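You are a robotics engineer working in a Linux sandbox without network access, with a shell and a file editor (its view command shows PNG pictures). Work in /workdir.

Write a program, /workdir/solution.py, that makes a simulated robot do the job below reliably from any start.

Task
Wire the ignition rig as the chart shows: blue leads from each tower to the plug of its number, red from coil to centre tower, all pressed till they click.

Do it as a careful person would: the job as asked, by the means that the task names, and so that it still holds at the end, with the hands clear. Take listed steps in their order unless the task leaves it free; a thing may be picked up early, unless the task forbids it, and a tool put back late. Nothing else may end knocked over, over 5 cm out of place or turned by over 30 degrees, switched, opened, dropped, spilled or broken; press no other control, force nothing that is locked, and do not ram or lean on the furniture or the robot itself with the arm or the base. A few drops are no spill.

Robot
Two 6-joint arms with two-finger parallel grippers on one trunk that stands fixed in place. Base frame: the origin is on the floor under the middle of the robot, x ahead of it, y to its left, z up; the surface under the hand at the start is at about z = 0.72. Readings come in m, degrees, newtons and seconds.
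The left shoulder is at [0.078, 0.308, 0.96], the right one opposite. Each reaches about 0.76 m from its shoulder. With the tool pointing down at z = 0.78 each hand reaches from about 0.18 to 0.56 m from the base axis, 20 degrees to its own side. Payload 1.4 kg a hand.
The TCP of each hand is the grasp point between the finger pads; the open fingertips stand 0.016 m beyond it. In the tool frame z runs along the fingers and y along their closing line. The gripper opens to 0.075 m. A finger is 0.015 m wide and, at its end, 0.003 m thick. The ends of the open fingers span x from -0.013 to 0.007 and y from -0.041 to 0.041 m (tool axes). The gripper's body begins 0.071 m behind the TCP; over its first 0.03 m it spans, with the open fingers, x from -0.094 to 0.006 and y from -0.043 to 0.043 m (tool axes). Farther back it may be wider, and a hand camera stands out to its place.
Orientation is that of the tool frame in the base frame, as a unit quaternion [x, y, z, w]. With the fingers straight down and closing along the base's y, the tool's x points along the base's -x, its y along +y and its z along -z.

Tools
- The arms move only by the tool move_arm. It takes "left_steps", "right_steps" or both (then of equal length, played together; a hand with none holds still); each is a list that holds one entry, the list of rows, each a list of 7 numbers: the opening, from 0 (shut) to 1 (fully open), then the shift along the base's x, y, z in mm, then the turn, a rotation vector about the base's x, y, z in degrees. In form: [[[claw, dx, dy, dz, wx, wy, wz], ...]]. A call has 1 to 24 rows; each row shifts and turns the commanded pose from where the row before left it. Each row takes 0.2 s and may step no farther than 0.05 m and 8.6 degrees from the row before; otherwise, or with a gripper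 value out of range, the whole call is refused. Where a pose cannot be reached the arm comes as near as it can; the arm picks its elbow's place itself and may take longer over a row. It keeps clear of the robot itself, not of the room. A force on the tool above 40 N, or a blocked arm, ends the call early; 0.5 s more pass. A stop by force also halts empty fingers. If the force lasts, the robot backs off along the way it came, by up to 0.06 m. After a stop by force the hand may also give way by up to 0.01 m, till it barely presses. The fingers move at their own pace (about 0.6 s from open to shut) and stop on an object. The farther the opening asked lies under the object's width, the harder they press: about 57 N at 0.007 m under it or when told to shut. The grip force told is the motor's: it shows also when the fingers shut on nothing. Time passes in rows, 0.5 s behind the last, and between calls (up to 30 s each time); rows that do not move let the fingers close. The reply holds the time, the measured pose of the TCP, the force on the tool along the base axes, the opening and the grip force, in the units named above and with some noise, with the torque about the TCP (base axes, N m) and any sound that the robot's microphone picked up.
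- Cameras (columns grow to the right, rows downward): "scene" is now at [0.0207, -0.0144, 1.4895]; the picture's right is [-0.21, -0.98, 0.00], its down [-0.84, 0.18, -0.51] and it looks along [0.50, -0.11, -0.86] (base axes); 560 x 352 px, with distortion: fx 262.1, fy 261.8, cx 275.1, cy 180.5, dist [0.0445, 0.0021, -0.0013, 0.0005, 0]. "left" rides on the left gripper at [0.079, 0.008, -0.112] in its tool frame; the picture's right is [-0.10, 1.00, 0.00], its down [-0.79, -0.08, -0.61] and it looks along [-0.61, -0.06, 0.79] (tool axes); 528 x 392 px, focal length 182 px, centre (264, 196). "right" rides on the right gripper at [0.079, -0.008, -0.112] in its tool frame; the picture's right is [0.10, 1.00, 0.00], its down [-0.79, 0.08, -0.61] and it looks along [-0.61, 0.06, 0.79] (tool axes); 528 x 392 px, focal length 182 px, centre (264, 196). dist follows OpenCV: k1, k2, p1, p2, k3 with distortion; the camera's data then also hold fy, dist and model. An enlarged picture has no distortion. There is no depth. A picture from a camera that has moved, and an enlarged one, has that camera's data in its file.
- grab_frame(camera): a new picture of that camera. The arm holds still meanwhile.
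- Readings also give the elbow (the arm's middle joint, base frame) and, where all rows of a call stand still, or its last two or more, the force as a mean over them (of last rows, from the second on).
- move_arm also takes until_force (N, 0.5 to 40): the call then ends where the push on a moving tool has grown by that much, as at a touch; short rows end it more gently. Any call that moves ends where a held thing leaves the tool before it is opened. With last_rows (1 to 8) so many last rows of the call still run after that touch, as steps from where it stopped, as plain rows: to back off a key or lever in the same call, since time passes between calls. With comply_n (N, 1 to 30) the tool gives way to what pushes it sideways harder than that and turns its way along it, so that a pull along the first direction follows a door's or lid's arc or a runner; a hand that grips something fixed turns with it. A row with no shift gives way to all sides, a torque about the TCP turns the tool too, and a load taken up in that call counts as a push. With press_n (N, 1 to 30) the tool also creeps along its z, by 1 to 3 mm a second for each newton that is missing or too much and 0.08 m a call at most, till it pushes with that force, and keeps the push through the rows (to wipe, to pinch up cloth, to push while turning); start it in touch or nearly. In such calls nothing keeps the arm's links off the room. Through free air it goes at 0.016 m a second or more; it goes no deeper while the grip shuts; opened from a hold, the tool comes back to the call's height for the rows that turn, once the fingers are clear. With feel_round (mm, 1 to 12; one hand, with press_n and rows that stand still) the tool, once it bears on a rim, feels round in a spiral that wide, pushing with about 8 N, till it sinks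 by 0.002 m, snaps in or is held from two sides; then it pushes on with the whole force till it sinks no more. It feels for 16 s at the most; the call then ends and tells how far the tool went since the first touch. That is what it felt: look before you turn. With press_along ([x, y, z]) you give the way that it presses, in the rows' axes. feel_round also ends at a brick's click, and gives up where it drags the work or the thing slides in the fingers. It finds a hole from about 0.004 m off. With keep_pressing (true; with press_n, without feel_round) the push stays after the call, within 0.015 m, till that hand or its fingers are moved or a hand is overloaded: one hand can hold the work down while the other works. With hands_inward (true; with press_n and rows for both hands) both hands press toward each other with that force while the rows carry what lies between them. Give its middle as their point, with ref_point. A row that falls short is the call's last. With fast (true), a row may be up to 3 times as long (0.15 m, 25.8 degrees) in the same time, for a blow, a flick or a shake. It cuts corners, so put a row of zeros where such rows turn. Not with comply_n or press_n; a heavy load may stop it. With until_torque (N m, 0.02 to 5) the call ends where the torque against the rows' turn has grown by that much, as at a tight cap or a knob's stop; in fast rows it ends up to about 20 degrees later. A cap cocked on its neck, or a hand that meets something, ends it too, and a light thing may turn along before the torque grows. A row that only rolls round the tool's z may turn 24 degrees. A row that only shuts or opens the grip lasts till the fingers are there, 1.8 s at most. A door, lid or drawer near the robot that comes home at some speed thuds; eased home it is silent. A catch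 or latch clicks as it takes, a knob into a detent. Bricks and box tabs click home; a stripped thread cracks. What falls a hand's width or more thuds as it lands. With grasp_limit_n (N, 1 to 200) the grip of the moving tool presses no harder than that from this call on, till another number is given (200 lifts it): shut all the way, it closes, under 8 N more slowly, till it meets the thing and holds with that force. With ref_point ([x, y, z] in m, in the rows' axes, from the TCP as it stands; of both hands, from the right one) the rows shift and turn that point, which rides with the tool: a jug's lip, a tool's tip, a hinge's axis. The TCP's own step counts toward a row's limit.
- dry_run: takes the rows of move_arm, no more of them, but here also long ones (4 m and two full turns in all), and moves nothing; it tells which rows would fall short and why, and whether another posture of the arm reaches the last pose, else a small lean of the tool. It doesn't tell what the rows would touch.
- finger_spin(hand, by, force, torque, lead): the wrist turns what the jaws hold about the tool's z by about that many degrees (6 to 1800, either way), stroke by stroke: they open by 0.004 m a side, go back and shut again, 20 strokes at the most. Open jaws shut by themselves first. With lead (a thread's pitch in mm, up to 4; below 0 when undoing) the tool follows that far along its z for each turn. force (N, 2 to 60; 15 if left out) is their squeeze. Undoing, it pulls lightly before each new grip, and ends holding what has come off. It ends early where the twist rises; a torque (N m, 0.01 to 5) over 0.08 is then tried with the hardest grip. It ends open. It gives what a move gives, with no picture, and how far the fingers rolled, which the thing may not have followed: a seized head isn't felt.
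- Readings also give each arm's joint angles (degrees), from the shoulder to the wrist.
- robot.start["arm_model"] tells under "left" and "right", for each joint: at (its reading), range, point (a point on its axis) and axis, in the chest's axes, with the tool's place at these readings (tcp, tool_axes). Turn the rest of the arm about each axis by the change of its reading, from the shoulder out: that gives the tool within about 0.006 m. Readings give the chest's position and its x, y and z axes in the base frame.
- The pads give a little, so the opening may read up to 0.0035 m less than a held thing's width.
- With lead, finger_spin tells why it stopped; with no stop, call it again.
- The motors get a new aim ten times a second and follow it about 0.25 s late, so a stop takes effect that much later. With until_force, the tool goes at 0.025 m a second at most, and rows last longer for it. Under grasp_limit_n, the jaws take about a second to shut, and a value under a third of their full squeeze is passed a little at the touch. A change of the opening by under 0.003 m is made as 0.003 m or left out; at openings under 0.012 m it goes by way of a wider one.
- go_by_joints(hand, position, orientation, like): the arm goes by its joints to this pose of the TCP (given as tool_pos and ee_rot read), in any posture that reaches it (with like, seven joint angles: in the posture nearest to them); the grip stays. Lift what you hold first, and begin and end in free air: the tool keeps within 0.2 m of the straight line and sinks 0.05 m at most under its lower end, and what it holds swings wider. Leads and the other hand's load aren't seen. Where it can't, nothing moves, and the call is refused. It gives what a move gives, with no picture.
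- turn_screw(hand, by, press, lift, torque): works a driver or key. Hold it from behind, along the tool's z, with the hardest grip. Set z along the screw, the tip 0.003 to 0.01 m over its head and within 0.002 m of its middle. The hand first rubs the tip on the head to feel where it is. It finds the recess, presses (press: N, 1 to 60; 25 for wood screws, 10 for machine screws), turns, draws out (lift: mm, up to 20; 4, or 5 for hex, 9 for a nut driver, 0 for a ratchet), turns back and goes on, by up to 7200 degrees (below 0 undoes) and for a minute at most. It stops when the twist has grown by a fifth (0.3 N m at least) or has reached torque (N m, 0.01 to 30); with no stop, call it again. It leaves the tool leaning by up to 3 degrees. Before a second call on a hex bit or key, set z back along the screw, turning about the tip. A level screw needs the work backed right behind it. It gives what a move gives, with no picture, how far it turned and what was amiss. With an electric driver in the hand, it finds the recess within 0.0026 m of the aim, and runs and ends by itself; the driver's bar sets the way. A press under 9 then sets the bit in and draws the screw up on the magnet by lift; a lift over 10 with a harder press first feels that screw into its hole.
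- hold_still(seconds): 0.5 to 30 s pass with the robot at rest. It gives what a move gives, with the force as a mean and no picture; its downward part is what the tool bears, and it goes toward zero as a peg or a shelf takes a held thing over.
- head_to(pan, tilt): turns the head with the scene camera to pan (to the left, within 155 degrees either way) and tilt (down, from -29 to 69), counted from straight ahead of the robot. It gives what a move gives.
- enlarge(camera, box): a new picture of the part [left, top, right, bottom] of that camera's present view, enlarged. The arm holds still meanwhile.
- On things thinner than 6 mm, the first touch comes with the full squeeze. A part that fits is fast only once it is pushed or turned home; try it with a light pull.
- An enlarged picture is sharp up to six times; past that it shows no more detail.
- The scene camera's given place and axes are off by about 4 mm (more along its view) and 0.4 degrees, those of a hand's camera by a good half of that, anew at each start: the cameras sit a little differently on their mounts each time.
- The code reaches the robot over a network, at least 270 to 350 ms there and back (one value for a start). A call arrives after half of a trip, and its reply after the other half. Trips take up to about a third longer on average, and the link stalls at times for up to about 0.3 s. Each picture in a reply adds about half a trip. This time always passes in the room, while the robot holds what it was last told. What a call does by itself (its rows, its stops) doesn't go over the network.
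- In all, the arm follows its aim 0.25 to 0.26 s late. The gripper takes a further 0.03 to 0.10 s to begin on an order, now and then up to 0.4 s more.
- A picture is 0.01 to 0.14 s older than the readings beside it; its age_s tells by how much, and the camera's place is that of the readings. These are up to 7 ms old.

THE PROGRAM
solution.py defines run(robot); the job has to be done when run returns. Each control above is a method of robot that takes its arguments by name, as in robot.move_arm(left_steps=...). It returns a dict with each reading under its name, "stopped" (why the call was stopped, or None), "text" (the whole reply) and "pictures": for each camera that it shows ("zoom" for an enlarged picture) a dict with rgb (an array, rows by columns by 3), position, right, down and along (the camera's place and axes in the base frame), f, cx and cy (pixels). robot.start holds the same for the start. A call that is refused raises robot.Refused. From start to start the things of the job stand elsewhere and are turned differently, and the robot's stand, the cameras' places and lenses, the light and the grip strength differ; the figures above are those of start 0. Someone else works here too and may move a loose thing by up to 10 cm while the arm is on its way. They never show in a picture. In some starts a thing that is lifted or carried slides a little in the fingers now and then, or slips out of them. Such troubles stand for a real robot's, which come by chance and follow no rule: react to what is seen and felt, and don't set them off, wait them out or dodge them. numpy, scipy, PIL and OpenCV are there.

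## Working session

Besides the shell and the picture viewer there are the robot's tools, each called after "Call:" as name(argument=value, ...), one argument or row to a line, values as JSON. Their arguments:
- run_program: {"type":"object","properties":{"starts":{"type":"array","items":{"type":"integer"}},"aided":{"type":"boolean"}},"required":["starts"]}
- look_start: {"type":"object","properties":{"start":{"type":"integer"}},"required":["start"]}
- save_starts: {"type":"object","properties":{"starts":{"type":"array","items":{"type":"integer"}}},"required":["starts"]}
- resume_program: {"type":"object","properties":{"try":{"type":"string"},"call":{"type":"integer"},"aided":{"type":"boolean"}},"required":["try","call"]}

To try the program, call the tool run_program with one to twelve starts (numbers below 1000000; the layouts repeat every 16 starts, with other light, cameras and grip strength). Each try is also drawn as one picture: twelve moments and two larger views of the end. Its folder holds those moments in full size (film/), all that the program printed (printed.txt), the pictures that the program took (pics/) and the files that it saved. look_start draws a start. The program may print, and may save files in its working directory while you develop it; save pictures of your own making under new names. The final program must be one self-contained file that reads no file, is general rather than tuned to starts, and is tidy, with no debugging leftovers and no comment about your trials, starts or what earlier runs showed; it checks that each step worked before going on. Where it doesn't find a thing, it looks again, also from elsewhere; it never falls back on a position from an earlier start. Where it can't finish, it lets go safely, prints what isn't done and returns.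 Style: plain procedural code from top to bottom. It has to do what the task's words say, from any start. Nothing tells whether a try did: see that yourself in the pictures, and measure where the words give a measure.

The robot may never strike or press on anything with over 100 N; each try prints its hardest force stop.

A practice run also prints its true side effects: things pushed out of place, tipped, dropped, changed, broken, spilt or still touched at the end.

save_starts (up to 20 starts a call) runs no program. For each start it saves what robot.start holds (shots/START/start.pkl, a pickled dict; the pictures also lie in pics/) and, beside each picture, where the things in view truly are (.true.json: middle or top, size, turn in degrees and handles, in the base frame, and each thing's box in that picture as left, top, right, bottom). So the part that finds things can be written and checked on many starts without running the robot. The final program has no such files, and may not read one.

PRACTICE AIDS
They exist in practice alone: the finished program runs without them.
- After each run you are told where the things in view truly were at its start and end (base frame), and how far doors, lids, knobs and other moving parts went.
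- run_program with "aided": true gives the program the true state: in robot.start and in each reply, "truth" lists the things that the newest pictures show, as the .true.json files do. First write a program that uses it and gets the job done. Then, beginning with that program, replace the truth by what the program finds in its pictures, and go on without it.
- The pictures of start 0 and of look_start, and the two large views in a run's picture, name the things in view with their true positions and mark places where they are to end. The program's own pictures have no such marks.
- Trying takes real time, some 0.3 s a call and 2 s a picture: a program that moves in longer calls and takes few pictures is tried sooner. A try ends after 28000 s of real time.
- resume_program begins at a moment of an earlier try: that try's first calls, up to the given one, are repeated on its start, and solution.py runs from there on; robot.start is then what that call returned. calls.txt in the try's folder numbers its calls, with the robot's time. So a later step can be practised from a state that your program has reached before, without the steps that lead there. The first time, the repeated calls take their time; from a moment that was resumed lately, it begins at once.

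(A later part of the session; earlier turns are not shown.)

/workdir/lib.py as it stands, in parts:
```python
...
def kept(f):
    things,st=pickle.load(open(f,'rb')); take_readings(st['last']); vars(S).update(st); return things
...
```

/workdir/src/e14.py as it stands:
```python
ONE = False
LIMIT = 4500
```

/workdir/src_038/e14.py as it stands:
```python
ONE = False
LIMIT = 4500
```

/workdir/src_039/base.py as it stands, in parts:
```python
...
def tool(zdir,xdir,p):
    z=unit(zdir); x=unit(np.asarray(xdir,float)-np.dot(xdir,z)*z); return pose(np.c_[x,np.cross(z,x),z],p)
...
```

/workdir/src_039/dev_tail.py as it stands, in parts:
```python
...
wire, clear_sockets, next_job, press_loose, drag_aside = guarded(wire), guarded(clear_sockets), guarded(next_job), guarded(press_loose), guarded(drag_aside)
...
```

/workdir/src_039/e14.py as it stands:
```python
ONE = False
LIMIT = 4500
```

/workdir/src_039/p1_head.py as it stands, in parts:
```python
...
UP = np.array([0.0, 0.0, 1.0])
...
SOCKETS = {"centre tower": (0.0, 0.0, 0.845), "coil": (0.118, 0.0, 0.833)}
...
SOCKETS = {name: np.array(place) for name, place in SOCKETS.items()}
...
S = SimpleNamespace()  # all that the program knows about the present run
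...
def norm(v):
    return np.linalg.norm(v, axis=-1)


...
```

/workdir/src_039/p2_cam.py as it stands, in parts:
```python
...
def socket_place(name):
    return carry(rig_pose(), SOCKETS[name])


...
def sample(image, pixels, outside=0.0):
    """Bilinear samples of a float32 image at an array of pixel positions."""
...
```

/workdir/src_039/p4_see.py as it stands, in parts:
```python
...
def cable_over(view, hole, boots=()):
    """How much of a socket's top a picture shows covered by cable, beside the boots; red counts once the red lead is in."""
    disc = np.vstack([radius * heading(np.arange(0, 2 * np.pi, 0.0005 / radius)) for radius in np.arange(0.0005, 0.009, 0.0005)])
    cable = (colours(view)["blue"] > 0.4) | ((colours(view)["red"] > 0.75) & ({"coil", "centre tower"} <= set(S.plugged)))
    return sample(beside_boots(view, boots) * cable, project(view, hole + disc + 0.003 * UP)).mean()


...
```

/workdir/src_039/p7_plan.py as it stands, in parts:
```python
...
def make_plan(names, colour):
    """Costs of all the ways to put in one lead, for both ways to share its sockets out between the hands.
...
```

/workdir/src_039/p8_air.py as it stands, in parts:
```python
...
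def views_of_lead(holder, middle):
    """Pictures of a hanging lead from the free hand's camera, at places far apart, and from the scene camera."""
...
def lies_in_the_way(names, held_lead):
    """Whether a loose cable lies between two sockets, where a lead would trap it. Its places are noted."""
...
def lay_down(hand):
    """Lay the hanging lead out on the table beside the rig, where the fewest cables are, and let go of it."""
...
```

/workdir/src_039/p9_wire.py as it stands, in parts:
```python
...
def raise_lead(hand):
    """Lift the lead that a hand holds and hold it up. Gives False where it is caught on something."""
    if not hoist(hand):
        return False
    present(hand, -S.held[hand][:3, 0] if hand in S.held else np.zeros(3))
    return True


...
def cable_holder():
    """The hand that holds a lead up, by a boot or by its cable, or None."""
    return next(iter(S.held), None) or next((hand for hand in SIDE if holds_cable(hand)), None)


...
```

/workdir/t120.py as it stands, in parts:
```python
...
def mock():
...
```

View /workdir/v/a.png

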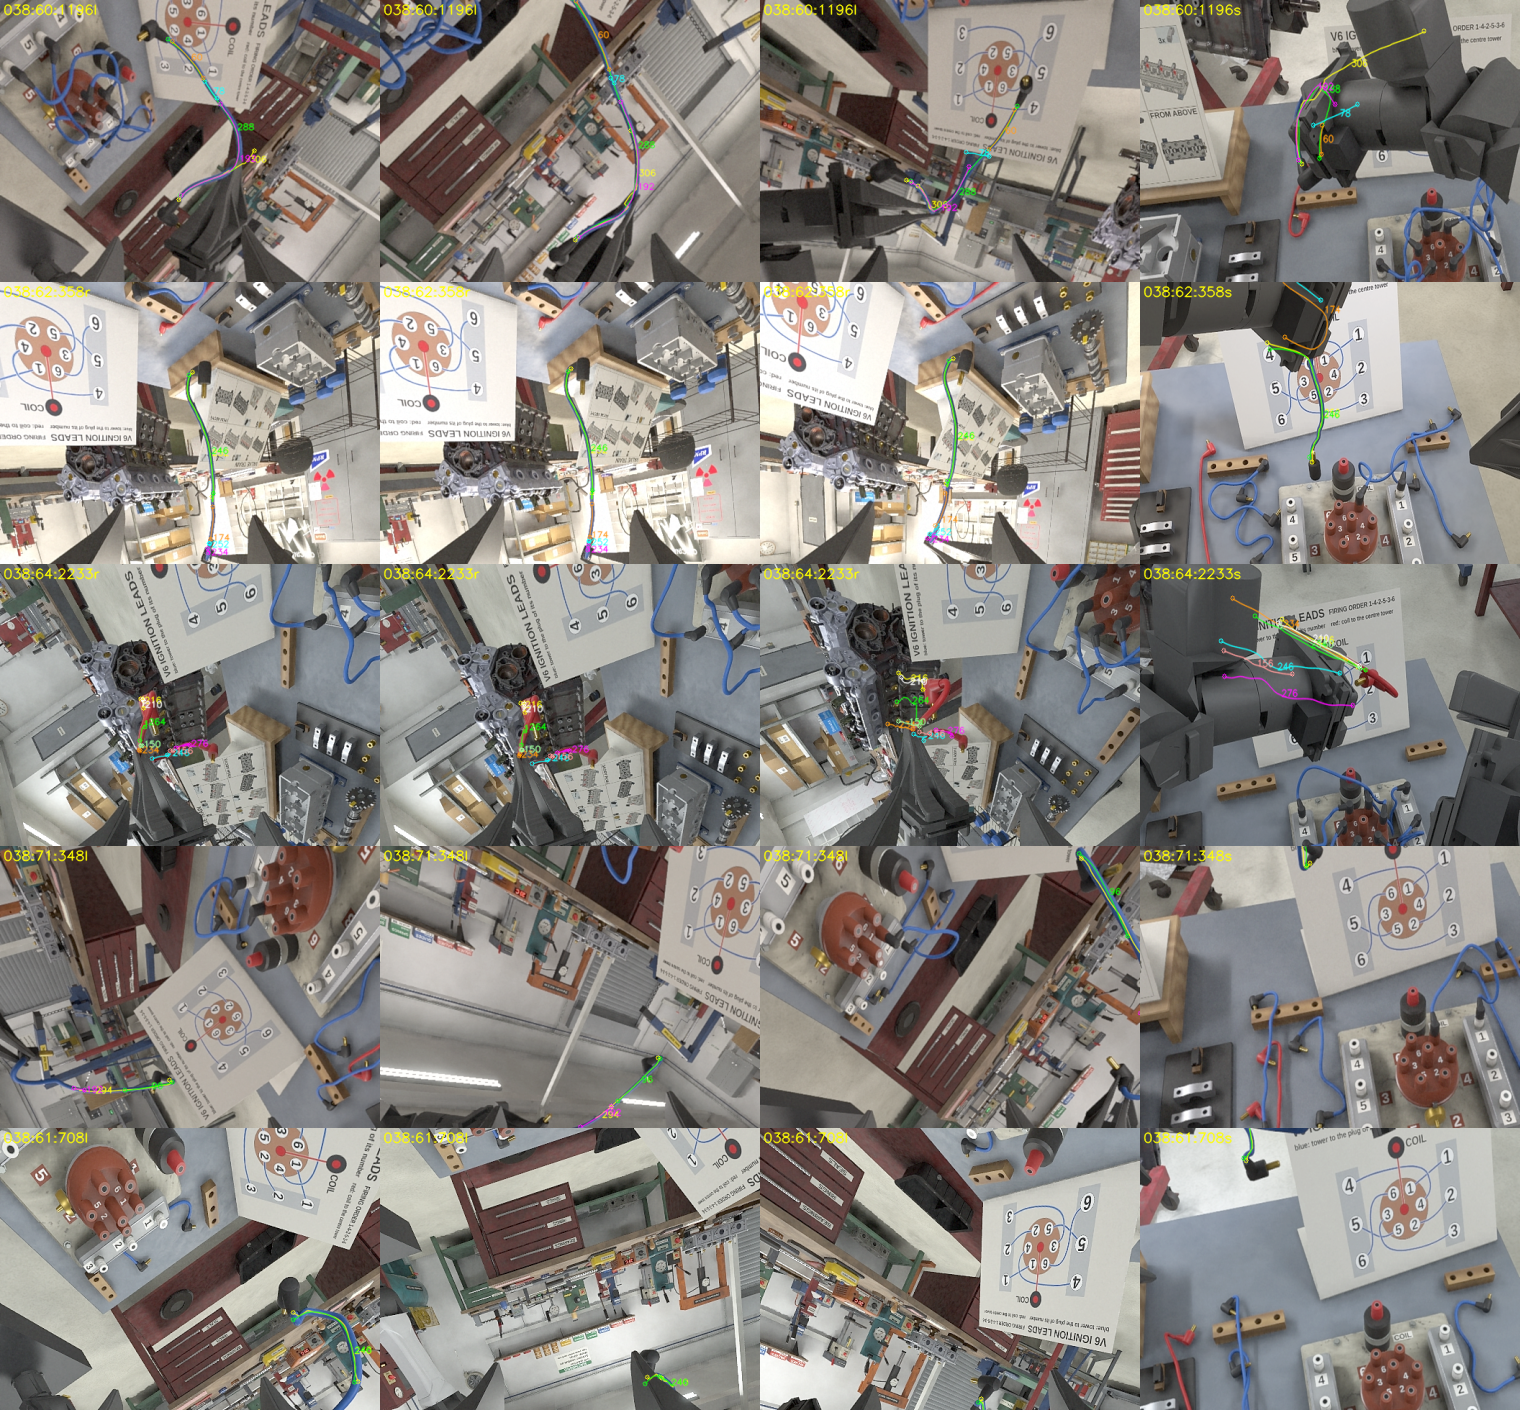

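```bash
cd /workdir && cat > t122.py <<'E'
from t120 import *
import random
os.environ['SAY']=''
random.seed(1)
# red false positives in pin views
res=[]
for s in range(60,72):
    fs=sorted(glob.glob(f'runs/038_start{s}/keep_*_pin.pkl')); r=[]
    for f in random.sample(fs,min(25,len(fs))):
        view,B,found=kept(f)
        name=min(SOCKETS,key=lambda n:norm(socket_place(n)-found))
        if name in('coil','centre tower'): continue
        S.plugged={}; a=cable_over(view,found,[B]); S.plugged={'coil':0,'centre tower':0}; b=cable_over(view,found,[B])
        r.append((name[0],round(float(b-a),3)))
    print(s,sorted([x for x in r if x[1]>0.005],key=lambda x:-x[1])[:8],len(r))
for s in range(60,72):
    fs=sorted(glob.glob(f'runs/038_start{s}/keep_*_rig.pkl')); r=[]
    for f in fs[:2]:
        views,lines=kept(f); free=[n for n in SOCKETS if n not in S.plugged and n not in('coil','centre tower')]
        for n in free:
            S.plugged={}; a=np.array([cable_over(v,socket_place(n)) for v in views]); S.plugged={'coil':0,'centre tower':0}; b=np.array([cable_over(v,socket_place(n)) for v in views])
            r.append(round(float((b-a).max()),2))
    print(s,'rig',sorted(r)[-4:])
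E
python3 t122.py
```

```text
60 [] 23
61 [] 17
62 [] 18
63 [('t', 0.023)] 24
64 [] 25
65 [] 21
66 [] 25
67 [] 25
68 [] 23
69 [] 17
70 [] 25
71 [] 25
60 rig [0.0, 0.0, 0.0, 0.0]
61 rig [0.0, 0.0, 0.0, 0.0]
62 rig [0.0, 0.0, 0.0, 0.0]
63 rig [0.0, 0.0, 0.0, 0.03]
64 rig [0.0, 0.0, 0.0, 0.01]
65 rig [0.0, 0.0, 0.0, 0.0]
66 rig [0.0, 0.0, 0.0, 0.0]
67 rig [0.0, 0.0, 0.0, 0.0]
68 rig [0.0, 0.01, 0.01, 0.02]
69 rig [0.0, 0.0, 0.0, 0.0]
70 rig [0.0, 0.0, 0.0, 0.0]
71 rig [0.0, 0.0, 0.0, 0.0]
```

```bash
cd /workdir && cat > t123.py <<'E'
from t120 import *
import traceback
os.environ['SAY']='1'
for a in sys.argv[1:]:
    r,s,n=a.split(':')
    near=lambda tag:min(glob.glob(f'runs/{r}_start{s}/keep_*_{tag}.pkl'),key=lambda f:abs(int(f.split('keep_')[1][:4])-int(n)))
    pv=kept(near('patch'))[0]
    views=kept(near('pick'))[0]; mock()
    lib.survey=lambda *a: views; lib.look=lambda *a: pv if a[0]=='scene' else views[0]
    print('==',a,list(S.plugged))
    t=time.time()
    try:
        job=next_job(); print(job,round(time.time()-t,1))
        h=cable_holder(); print(h, raise_lead(h), round(time.time()-t,1))
        print(len(views_of_lead(h,tool(h)[:3,3]-0.08*UP)),round(time.time()-t,1))
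        print(lies_in_the_way(job[0],np.zeros((0,3))+tool(h)[:3,3]))
        make_plan(*job)
        lay_down(h); print(round(time.time()-t,1))
    except Exception: traceback.print_exc()
E
python3 t123.py 038:60:50 038:62:700 038:66:900 038:69:1200 2>&1 | cut -c1-220
```

```text
Traceback (most recent call last):
  File "/workdir/t123.py", line 7, in <module>
    pv=kept(near('patch'))[0]
            ~~~~^^^^^^^^^
  File "/workdir/t123.py", line 6, in <lambda>
    near=lambda tag:min(glob.glob(f'runs/{r}_start{s}/keep_*_{tag}.pkl'),key=lambda f:abs(int(f.split('keep_')[1][:4])-int(n)))
                    ~~~^^^^^^^^^^^^^^^^^^^^^^^^^^^^^^^^^^^^^^^^^^^^^^^^^^^^^^^^^^^^^^^^^^^^^^^^^^^^^^^^^^^^^^^^^^^^^^^^^^^^^^^^
ValueError: min() iterable argument is empty
```

```bash
cd /workdir && sed -i "s/pv=kept(near('patch'))\[0\]/pv=[v for v in kept(near('pick'))[0] if v.camera=='scene'][0]/" t123.py && python3 t123.py 038:60:50 038:62:700 038:66:900 038:69:1200 2>&1 | cut -c1-220
```

```text
Traceback (most recent call last):
  File "/workdir/t123.py", line 15, in <module>
    print(len(views_of_lead(h,tool(h)[:3,3]-0.08*UP)),round(time.time()-t,1))
              ~~~~~~~~~~~~~^^^^^^^^^^^^^^^^^^^^^^^^^
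  File "/workdir/src/p8_air.py", line 99, in views_of_lead
    visited, views = [unit(camera_now("scene")[:3, 3] - middle)], []
                           ~~~~~~~~~~^^^^^^^^^
  File "/workdir/src/p2_cam.py", line 98, in camera_now
    return S.scene.told @ nudge(S.calibration[SCENE_PART])
           ^^^^^^^
AttributeError: 'types.SimpleNamespace' object has no attribute 'scene'
Traceback (most recent call last):
  File "/workdir/t123.py", line 15, in <module>
    print(len(views_of_lead(h,tool(h)[:3,3]-0.08*UP)),round(time.time()-t,1))
              ~~~~~~~~~~~~~^^^^^^^^^^^^^^^^^^^^^^^^^
  File "/workdir/src/p8_air.py", line 99, in views_of_lead
    visited, views = [unit(camera_now("scene")[:3, 3] - middle)], []
                           ~~~~~~~~~~^^^^^^^^^
  File "/workdir/src/p2_cam.py", line 98, in camera_now
    return S.scene.told @ nudge(S.calibration[SCENE_PART])
           ^^^^^^^
AttributeError: 'types.SimpleNamespace' object has no attribute 'scene'
Traceback (most recent call last):
  File "/workdir/t123.py", line 15, in <module>
    print(len(views_of_lead(h,tool(h)[:3,3]-0.08*UP)),round(time.time()-t,1))
              ~~~~~~~~~~~~~^^^^^^^^^^^^^^^^^^^^^^^^^
  File "/workdir/src/p8_air.py", line 99, in views_of_lead
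    visited, views = [unit(camera_now("scene")[:3, 3] - middle)], []
                           ~~~~~~~~~~^^^^^^^^^
  File "/workdir/src/p2_cam.py", line 98, in camera_now
    return S.scene.told @ nudge(S.calibration[SCENE_PART])
           ^^^^^^^
AttributeError: 'types.SimpleNamespace' object has no attribute 'scene'
Traceback (most recent call last):
  File "/workdir/t123.py", line 15, in <module>
    print(len(views_of_lead(h,tool(h)[:3,3]-0.08*UP)),round(time.time()-t,1))
              ~~~~~~~~~~~~~^^^^^^^^^^^^^^^^^^^^^^^^^
  File "/workdir/src/p8_air.py", line 99, in views_of_lead
    visited, views = [unit(camera_now("scene")[:3, 3] - middle)], []
                           ~~~~~~~~~~^^^^^^^^^
  File "/workdir/src/p2_cam.py", line 98, in camera_now
    return S.scene.told @ nudge(S.calibration[SCENE_PART])
           ^^^^^^^
AttributeError: 'types.SimpleNamespace' object has no attribute 'scene'
== 038:60:50 []
options [0.08 0.01] [('b', np.float64(1.0)), ('b', np.float64(-1.5)), ('b', np.float64(12.5))]
pick right blue -1.5 [ 0.14 -0.05  0.81]
(('tower 1', 'plug 1'), 'blue') 0.9
right True 1.3
== 038:62:700 ['plug 1', 'tower 1', 'plug 2', 'tower 2', 'plug 5', 'tower 5']
options [0.08 0.28] [('b', np.float64(0.2)), ('r', np.float64(3.8))]
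pick left blue 0.2 [0.1  0.27 0.73]
(('tower 6', 'plug 6'), 'blue') 1.0
left True 1.0
== 038:66:900 ['plug 1', 'tower 1', 'tower 2', 'plug 2']
options [0.02 0.28] [('b', np.float64(8.9)), ('b', np.float64(1.1)), ('b', np.float64(9.0)), ('b', np.float64(19.9)), ('b', np.float64(5.1)), ('b', np.float64(6.2)), ('r', np.float64(11.9))]
pick left blue 1.1 [0.1  0.32 0.73]
(('tower 5', 'plug 5'), 'blue') 2.5
left True 2.5
== 038:69:1200 ['tower 1', 'plug 1', 'plug 2', 'tower 2', 'tower 5', 'plug 5', 'tower 6', 'plug 6']
options [0.08 0.28] [('r', np.float64(1.4)), ('b', np.float64(9.5))]
pick left red 1.4 [0.02 0.34 0.73]
(('coil', 'centre tower'), 'red') 1.2
left True 1.4
```

```bash
cd /workdir && sed -i "s/views=kept(near('pick'))\[0\]; mock()/views=kept(near('pick'))[0]; mock(); S.scene=pv; S.hand_view=make_view('left',dict(json.load(open('start0\/pics\/000_left.json')),rgb=cv2.imread('start0\/pics\/000_left.png')))/" t123.py && python3 t123.py 038:60:50 038:62:700 038:66:900 038:69:1200 2>&1 | cut -c1-220; cat src/p2_cam.py
```

```text
== 038:60:50 []
options [0.08 0.01] [('b', np.float64(1.0)), ('b', np.float64(-1.5)), ('b', np.float64(12.5))]
pick right blue -1.5 [ 0.14 -0.05  0.81]
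(('tower 1', 'plug 1'), 'blue') 0.8
right True 1.2
4 1.3
in the way 0.042
False
lay down right [0.05 0.22 0.78] 9.0 151.0 0.025
1.6
== 038:62:700 ['plug 1', 'tower 1', 'plug 2', 'tower 2', 'plug 5', 'tower 5']
options [0.08 0.28] [('b', np.float64(0.2)), ('r', np.float64(3.8))]
pick left blue 0.2 [0.1  0.27 0.73]
(('tower 6', 'plug 6'), 'blue') 0.9
left True 0.9
4 1.1
in the way 0.0
False
lay down left [0.05 0.22 0.78] 19.0 60.0 0.033
1.5
== 038:66:900 ['plug 1', 'tower 1', 'tower 2', 'plug 2']
options [0.02 0.28] [('b', np.float64(8.9)), ('b', np.float64(1.1)), ('b', np.float64(9.0)), ('b', np.float64(19.9)), ('b', np.float64(5.1)), ('b', np.float64(6.2)), ('r', np.float64(11.9))]
pick left blue 1.1 [0.1  0.32 0.73]
(('tower 5', 'plug 5'), 'blue') 2.4
left True 2.5
4 2.6
in the way 0.0
False
lay down left [0.05 0.22 0.8 ] 135.0 238.0 0.037
2.9
== 038:69:1200 ['tower 1', 'plug 1', 'plug 2', 'tower 2', 'tower 5', 'plug 5', 'tower 6', 'plug 6']
options [0.08 0.28] [('r', np.float64(1.4)), ('b', np.float64(9.5))]
pick left red 1.4 [0.02 0.34 0.73]
(('coil', 'centre tower'), 'red') 1.2
left True 1.3
4 1.6
in the way 0.036
False
lay down left [0.06 0.22 0.78] 5.0 28.0 0.033
1.9

# ---------------------------------------------------------------- cameras and calibration
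# The calibration holds the rig's place (x, y, z, yaw), the scene camera's mounting error, and for
# each arm its joints' offsets, how they give under load, and its camera's mounting error.

SCENE_PART = slice(4, 10)
OFFSETS = {"left": slice(10, 16), "right": slice(28, 34)}
GIVE = {"left": slice(16, 22), "right": slice(34, 40)}
MOUNT_PART = {"left": slice(22, 28), "right": slice(40, 46)}
USUAL_GIVE = np.array([0.0, 0.0012, 0.001, 0.006, 0.009, 0.005])
CALIBRATION_SPREAD = np.r_[0.05, 0.05, 0.002, 0.1, 0.004, 0.004, 0.006, [0.006] * 3,
                           np.tile(np.r_[[0.011] * 3, [0.03] * 3, 0.4 * USUAL_GIVE + 1e-5, [0.0025] * 3, [0.004] * 3], 2)]
SCENE_PLAY = np.r_[[0.0002] * 3, [0.0003] * 3]
JOINT_PLAY = np.array([0.003, 0.002, 0.002, 0.0026, 0.0026, 0.003])
MOUNT = {hand: frame([-0.6094, -0.06 * s, 0.7906], np.array([-0.098 * s, 0.9952, 0.0]), [0.0795, 0.0078 * s, -0.1116])
         for hand, s in SIDE.items()}


def rig_pose(calibration=None):
    c = S.calibration if calibration is None else calibration
    return pose(turn(2, c[3]), c[:3])


def to_rig(points):
    T = rig_pose()
    return (points - T[:3, 3]) @ T[:3, :3]


def socket_place(name):
    return carry(rig_pose(), SOCKETS[name])


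def mount(hand, calibration=None):
    c = S.calibration if calibration is None else calibration
    return MOUNT[hand] @ nudge(c[MOUNT_PART[hand]])


def joint_error(hand, load, calibration):
    return calibration[OFFSETS[hand]] + (USUAL_GIVE + calibration[GIVE[hand]]) * load


def camera_pose(view, calibration, play=np.zeros(6)):
    if view.camera == "scene":
        return view.told @ nudge(calibration[SCENE_PART] + play)
    q = view.joints + joint_error(view.camera, view.load, calibration) + play
    return forward(view.camera, q) @ mount(view.camera, calibration)


def make_view(camera, picture):
    """A picture with its camera's data; view.T is the calibrated pose of the camera."""
    told = frame(picture["along"], np.asarray(picture["right"], float), picture["position"])
    view = SimpleNamespace(camera=camera, rgb=np.asarray(picture["rgb"]), told=told, f=picture["f"],
                           centre=np.array([picture["cx"], picture["cy"]], float))
    view.size = np.array(view.rgb.shape[1::-1])
    view.slack = 0.0012 if camera == "scene" else 0.003
    if camera != "scene":
        view.joints = joints_for(camera, told @ inverse(MOUNT[camera]))
        view.load = gravity_load(camera, view.joints)
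    view.T = camera_pose(view, S.calibration)
    return view


def project(view, points, T=None):
    T = view.T if T is None else T
    local = (np.asarray(points, float) - T[:3, 3]) @ T[:3, :3]
    return view.centre + view.f * local[..., :2] / np.maximum(local[..., 2:], 1e-3)


def depth(view, points):
    return (points - view.T[:3, 3]) @ view.T[:3, 2]


def rays(view, pixels):
    flat = (np.asarray(pixels, float) - view.centre) / view.f
    return unit(np.concatenate([flat, np.ones(flat.shape[:-1] + (1,))], -1) @ view.T[:3, :3].T)


def at_height(view, pixels, z):
    d = rays(view, pixels)
    return view.T[:3, 3] + d * (z - view.T[2, 3]) / np.minimum(d[..., 2:], -1e-3)


def inside(view, pixels, border=0):
    return ((pixels >= border) & (pixels <= view.size - 1 - border)).all(-1)


def sample(image, pixels, outside=0.0):
    """Bilinear samples of a float32 image at an array of pixel positions."""
    flat = np.asarray(pixels, np.float32).reshape(-1, 2)
    count = len(flat)
    flat = np.vstack([flat, np.zeros((1024 - count % 1024, 2), np.float32)]).reshape(-1, 1024, 2)
    got = cv2.remap(image, flat, None, cv2.INTER_LINEAR, borderValue=(outside,) * 4)
    return got.reshape((-1,) + image.shape[2:])[:count].reshape(np.shape(pixels)[:-1] + image.shape[2:])


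def camera_now(camera):
    if camera == "scene":
        return S.scene.told @ nudge(S.calibration[SCENE_PART])
    return tool(camera) @ mount(camera)


def look(camera, points, margin, most=6.0):
    """An enlarged picture that holds the points with a margin around them."""
    whole = S.scene if camera == "scene" else S.hand_view
    points = np.reshape(points, (-1, 3))
    T = camera_now(camera)
    pixels = np.clip(project(whole, points, T), 0, whole.size)
    pad = margin * whole.f / np.maximum((points - T[:3, 3]) @ T[:3, 2], 0.05)[:, None]
    low, high = (pixels - pad).min(0), (pixels + pad).max(0)
    size = whole.size * np.clip(((high - low) / whole.size).max(), 1 / most, 1.0)
    corner = np.clip((low + high - size) / 2, 0, whole.size - size)
    box = [int(round(v)) for v in np.r_[corner, corner + size]]
    view = make_view(camera, call("enlarge", camera=camera, box=box)["pictures"]["zoom"])
    view.scale = view.f / max(depth(view, points).mean(), 0.05)  # pixels to the metre
    if camera != "scene":  # the camera's place is newer than the arm's last reading
        S.read[camera] = view.told @ inverse(MOUNT[camera])
    return view


def in_sight(camera, point):
    """Whether a camera has the point in its picture, with no part of the robot in the way."""
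    whole, T = S.scene if camera == "scene" else S.hand_view, camera_now(camera)
    eye = T[:3, 3] + 0.04 * unit(point - T[:3, 3])
    clear = all(sight_gap(eye, point, *arm_balls(hand, joints(hand), opening(hand))) > 0 for hand in SIDE)
    return clear and dot(point - eye, T[:3, 2]) > 0 and inside(whole, project(whole, point, T), 12)


def dark_holes(view):
    """Dark ellipses in a picture, as rows of x, y and longer diameter in pixels."""
    grey = cv2.GaussianBlur(view.rgb.max(2).astype(np.float32), (0, 0), 0.6)
    groups = []
    for level in (28, 36, 46, 58, 72, 88, 105, 125, 150, 175):
        contours, tree = cv2.findContours((grey < level).astype(np.uint8), cv2.RETR_CCOMP, cv2.CHAIN_APPROX_NONE)
        for k, contour in enumerate(contours):
            if tree[0, k, 3] >= 0 or not 8 <= len(contour) <= 330:
                continue
            (x, y), (a, b), _ = cv2.fitEllipse(contour)
            if not (min(a, b) >= max(3, 0.3 * max(a, b)) and 0.9 < cv2.contourArea(contour) / (np.pi * a * b / 4) < 1.1):
                continue
            same = [g for g in groups if abs(g[0][0] - x) + abs(g[0][1] - y) < 0.3 * g[0][2] + 1]
            if same:
                same[0].append((x, y, max(a, b) + 1))
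            else:
                groups.append([(x, y, max(a, b) + 1)])
    return np.array([g[len(g) // 2] for g in groups if len(g) >= 2]).reshape(-1, 3)


def pair_up(pixels, holes, tolerance):
    """Indices of the expected pixels that have a hole near them, and of those holes."""
    d = norm(pixels[:, None] - holes[None, :, :2])
    near = np.flatnonzero(d.min(1) < tolerance)
    return near, d.argmin(1)[near]


def slopes(function, x, step=1e-5):
    value = function(x)
    return value, np.stack([(function(x + step * e) - value) / step for e in np.eye(len(x))], -1)


def update_calibration(measure, noise, extra_spread):
    """Iterated Kalman update; measure(calibration, extra) gives residuals that should vanish."""
    count = len(S.calibration)
    prior = np.r_[S.calibration, 0 * extra_spread]
    P = np.diag(np.r_[np.zeros(count), extra_spread ** 2])
    P[:count, :count] = S.covariance
    x = prior.copy()
    for _ in range(3):
        r, J = slopes(lambda v: measure(v[:count], v[count:]), x)
        innovation = J @ P @ J.T + noise ** 2 * np.eye(len(r))
        gain = np.linalg.solve(innovation, J @ P).T
        surprise = J @ (x - prior) - r
        x = prior + gain @ surprise
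    if surprise @ np.linalg.solve(innovation, surprise) > 4 * len(r) + 40:
        return None
    S.calibration = x[:count]
    P = (P - gain @ J @ P)[:count, :count]
    S.covariance = (P + P.T) / 2
    return x[count:]


def register(view, search=0.02, least=5):
    """Match the rig's holes in a picture, refine the calibration and pin the picture's pose to the rig."""
    holes = dark_holes(view)
    marks = carry(rig_pose(), LANDMARKS)
    expected = project(view, marks)
    if len(holes) < least:
        return False
    best = (np.array([], int),) * 2
    for k in np.flatnonzero(inside(view, expected, -search * view.f)):
        for hole in holes[norm(holes[:, :2] - expected[k]) < search * view.f]:
            seen, aimed = rays(view, hole[:2]), rays(view, expected[k])
            for roll in (0.0,) if search < 0.05 else (0.0, -0.03, 0.03, -0.06, 0.06):
                T = pose(rotation(np.cross(seen, aimed) + roll * aimed) @ view.T[:3, :3], view.T[:3, 3])
                pairs = pair_up(project(view, marks, T), holes, min(0.015, search / 2) * view.f)
                if len(pairs[0]) > len(best[0]):
                    best = pairs
    i, j = best
    leeway = search * np.r_[[0.1] * 3, [0.5] * 3]
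    for tolerance in (0.01 * view.f + 1, 0.003 * view.f + 1, 1.2):
        if len(i) < least:
            return False
        fit = least_squares(lambda e: np.r_[(project(view, marks[i], view.T @ nudge(e)) - holes[j, :2]).ravel() / 0.4,
                                            e / leeway], np.zeros(6), loss="soft_l1", x_scale=0.01)
        i, j = pair_up(project(view, marks, view.T @ nudge(fit.x)), holes, tolerance)
    if len(i) < least:
        return False

    def measure(calibration, play):
        T = camera_pose(view, calibration, play)
        return (project(view, carry(rig_pose(calibration), LANDMARKS[i]), T) - holes[j, :2]).ravel()

    play = update_calibration(measure, 0.35, SCENE_PLAY if view.camera == "scene" else JOINT_PLAY)
    if play is not None:
        view.T, view.slack = camera_pose(view, S.calibration, play), 0.0008
    return play is not None


def rig_guess(view):
    """The rig's x, y and yaw that explain the most holes of a scene picture, and how many they are."""
    holes = dark_holes(view)
    towers = np.array([place for name, place in SOCKETS.items() if name.startswith("tower")])
    tops = at_height(view, holes[:, :2], towers[0, 2])
    best = (0, None)
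    for a, b in permutations(range(len(holes)), 2):
        seen = tops[b] - tops[a]
        if a > b or norm(seen) > 0.09:
            continue
        for m, n in permutations(range(6), 2):
            known = towers[n] - towers[m]
            if abs(norm(seen) - norm(known)) < 0.003:
                yaw = (np.arctan2(seen[1], seen[0]) - np.arctan2(known[1], known[0]) + np.pi) % (2 * np.pi) - np.pi
                place = np.r_[(tops[a] - turn(2, yaw) @ towers[m])[:2], 0.0, yaw]
                count = len(pair_up(project(view, carry(rig_pose(place), LANDMARKS)), holes, 0.007 * view.f)[0])
                if count > best[0] and abs(yaw) < np.pi / 2:
                    best = (count, place)
    return best


def find_rig():
    """Find the rig by its brown cap and the pattern of its holes, and aim the head at it."""
    pan, tilt = S.last["head pan, tilt"]
    for aim in ((pan, tilt), (0, 58), (35, 55), (-35, 55)):
        point_head(*aim)
        view = S.scene
        r, g, b = np.moveaxis(view.rgb.astype(np.float32), -1, 0)
        places = at_height(view, np.stack(np.meshgrid(*map(np.arange, view.size)), -1), 0.8)
        brown = (r > 1.6 * g) & (r > 1.7 * b) & (r > 40) & (norm(places[..., :2] - [0.3, 0]) < 0.45)
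        density = cv2.GaussianBlur(brown.astype(np.float32), (0, 0), 0.025 * view.f)
        for _ in range(3):
            cap = places[np.unravel_index(density.argmax(), density.shape)]
            density[norm(places - cap) < 0.1] = 0
            close = look("scene", cap, 0.15)
            count, place = rig_guess(close)
            if count < 10:
                continue
            S.calibration[:4] = place
            middle = carry(rig_pose(), [0.03, 0.02, 0.85]) - view.T[:3, 3]
            point_head(np.degrees(np.arctan2(middle[1], middle[0])), np.degrees(np.arctan2(-middle[2], norm(middle[:2]))))
            if register(look("scene", carry(rig_pose(), LANDMARKS[:14]), 0.025), 0.03, 8):
                register(look("scene", carry(rig_pose(), LANDMARKS), 0.025))
                return True
    return False


def point_head(pan, tilt):
    call("head_to", pan=float(pan), tilt=float(np.clip(tilt, -29, 69)))
    S.scene = make_view("scene", call("grab_frame", camera="scene")["pictures"]["scene"])


def viewing_poses(hand, target, near, far, rise=(0.55, 1.0), count=6000):
    """Random joint angles, clear of everything, from which the hand's camera sees the target past its fingers."""
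    up = S.random.uniform(*rise, (count, 1))
    away = heading(S.random.uniform(0, 2 * np.pi, count)) * np.sqrt(1 - up * up) + up * UP
    eye = target + away * S.random.uniform(near, far, (count, 1))
    sight = frame(-away, S.random.normal(size=(count, 3)), eye)
    sight = sight @ pose(turn(0, -S.random.uniform(0.38, 0.52, count)), np.zeros(3))
    q = joints_for(hand, sight @ inverse(mount(hand)))
    q = q[joint_room(hand, q) > 0.08][:400]
    clear = room_gaps(hand, q, FULL_OPENING).min(-1) > 0.055
    return q[clear & (arms_gap(hand, q, FULL_OPENING, joints(OTHER[hand]), FULL_OPENING) > 0.05)]


def calibrate_arm(hand):
    """Look at the rig from postures that differ as much as they can."""
    target = carry(rig_pose(), [0.02, 0.0, 0.81])
    options = viewing_poses(hand, target, 0.22, 0.4)
    visited, good = [joints(hand)], 0
    for _ in range(10):
        if good >= 6 or not len(options):
            break
        novelty = np.min([norm((options - q) * [1, 1, 1, 1, 1, 0.7]) for q in visited], 0)
        q = options[novelty.argmax()]
        visited.append(q)
        if travel({hand: q}):
            view = look(hand, carry(rig_pose(), LANDMARKS[:14]), 0.03)
            good += register(view, 0.16 if good < 2 else 0.06, 7)
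    return good >= 3
```

```bash
cd /workdir && sed -i 's/LIMIT = .*/LIMIT = 4800/' src/e14.py && ./mk.sh src/p[1-9]_*.py src/dev_tail.py src/e14.py && python3 chk.py
```

```text
unused globals ['_', 'os', 'restore', 'savelog', 'sys']
S unset set() S unread set()
```

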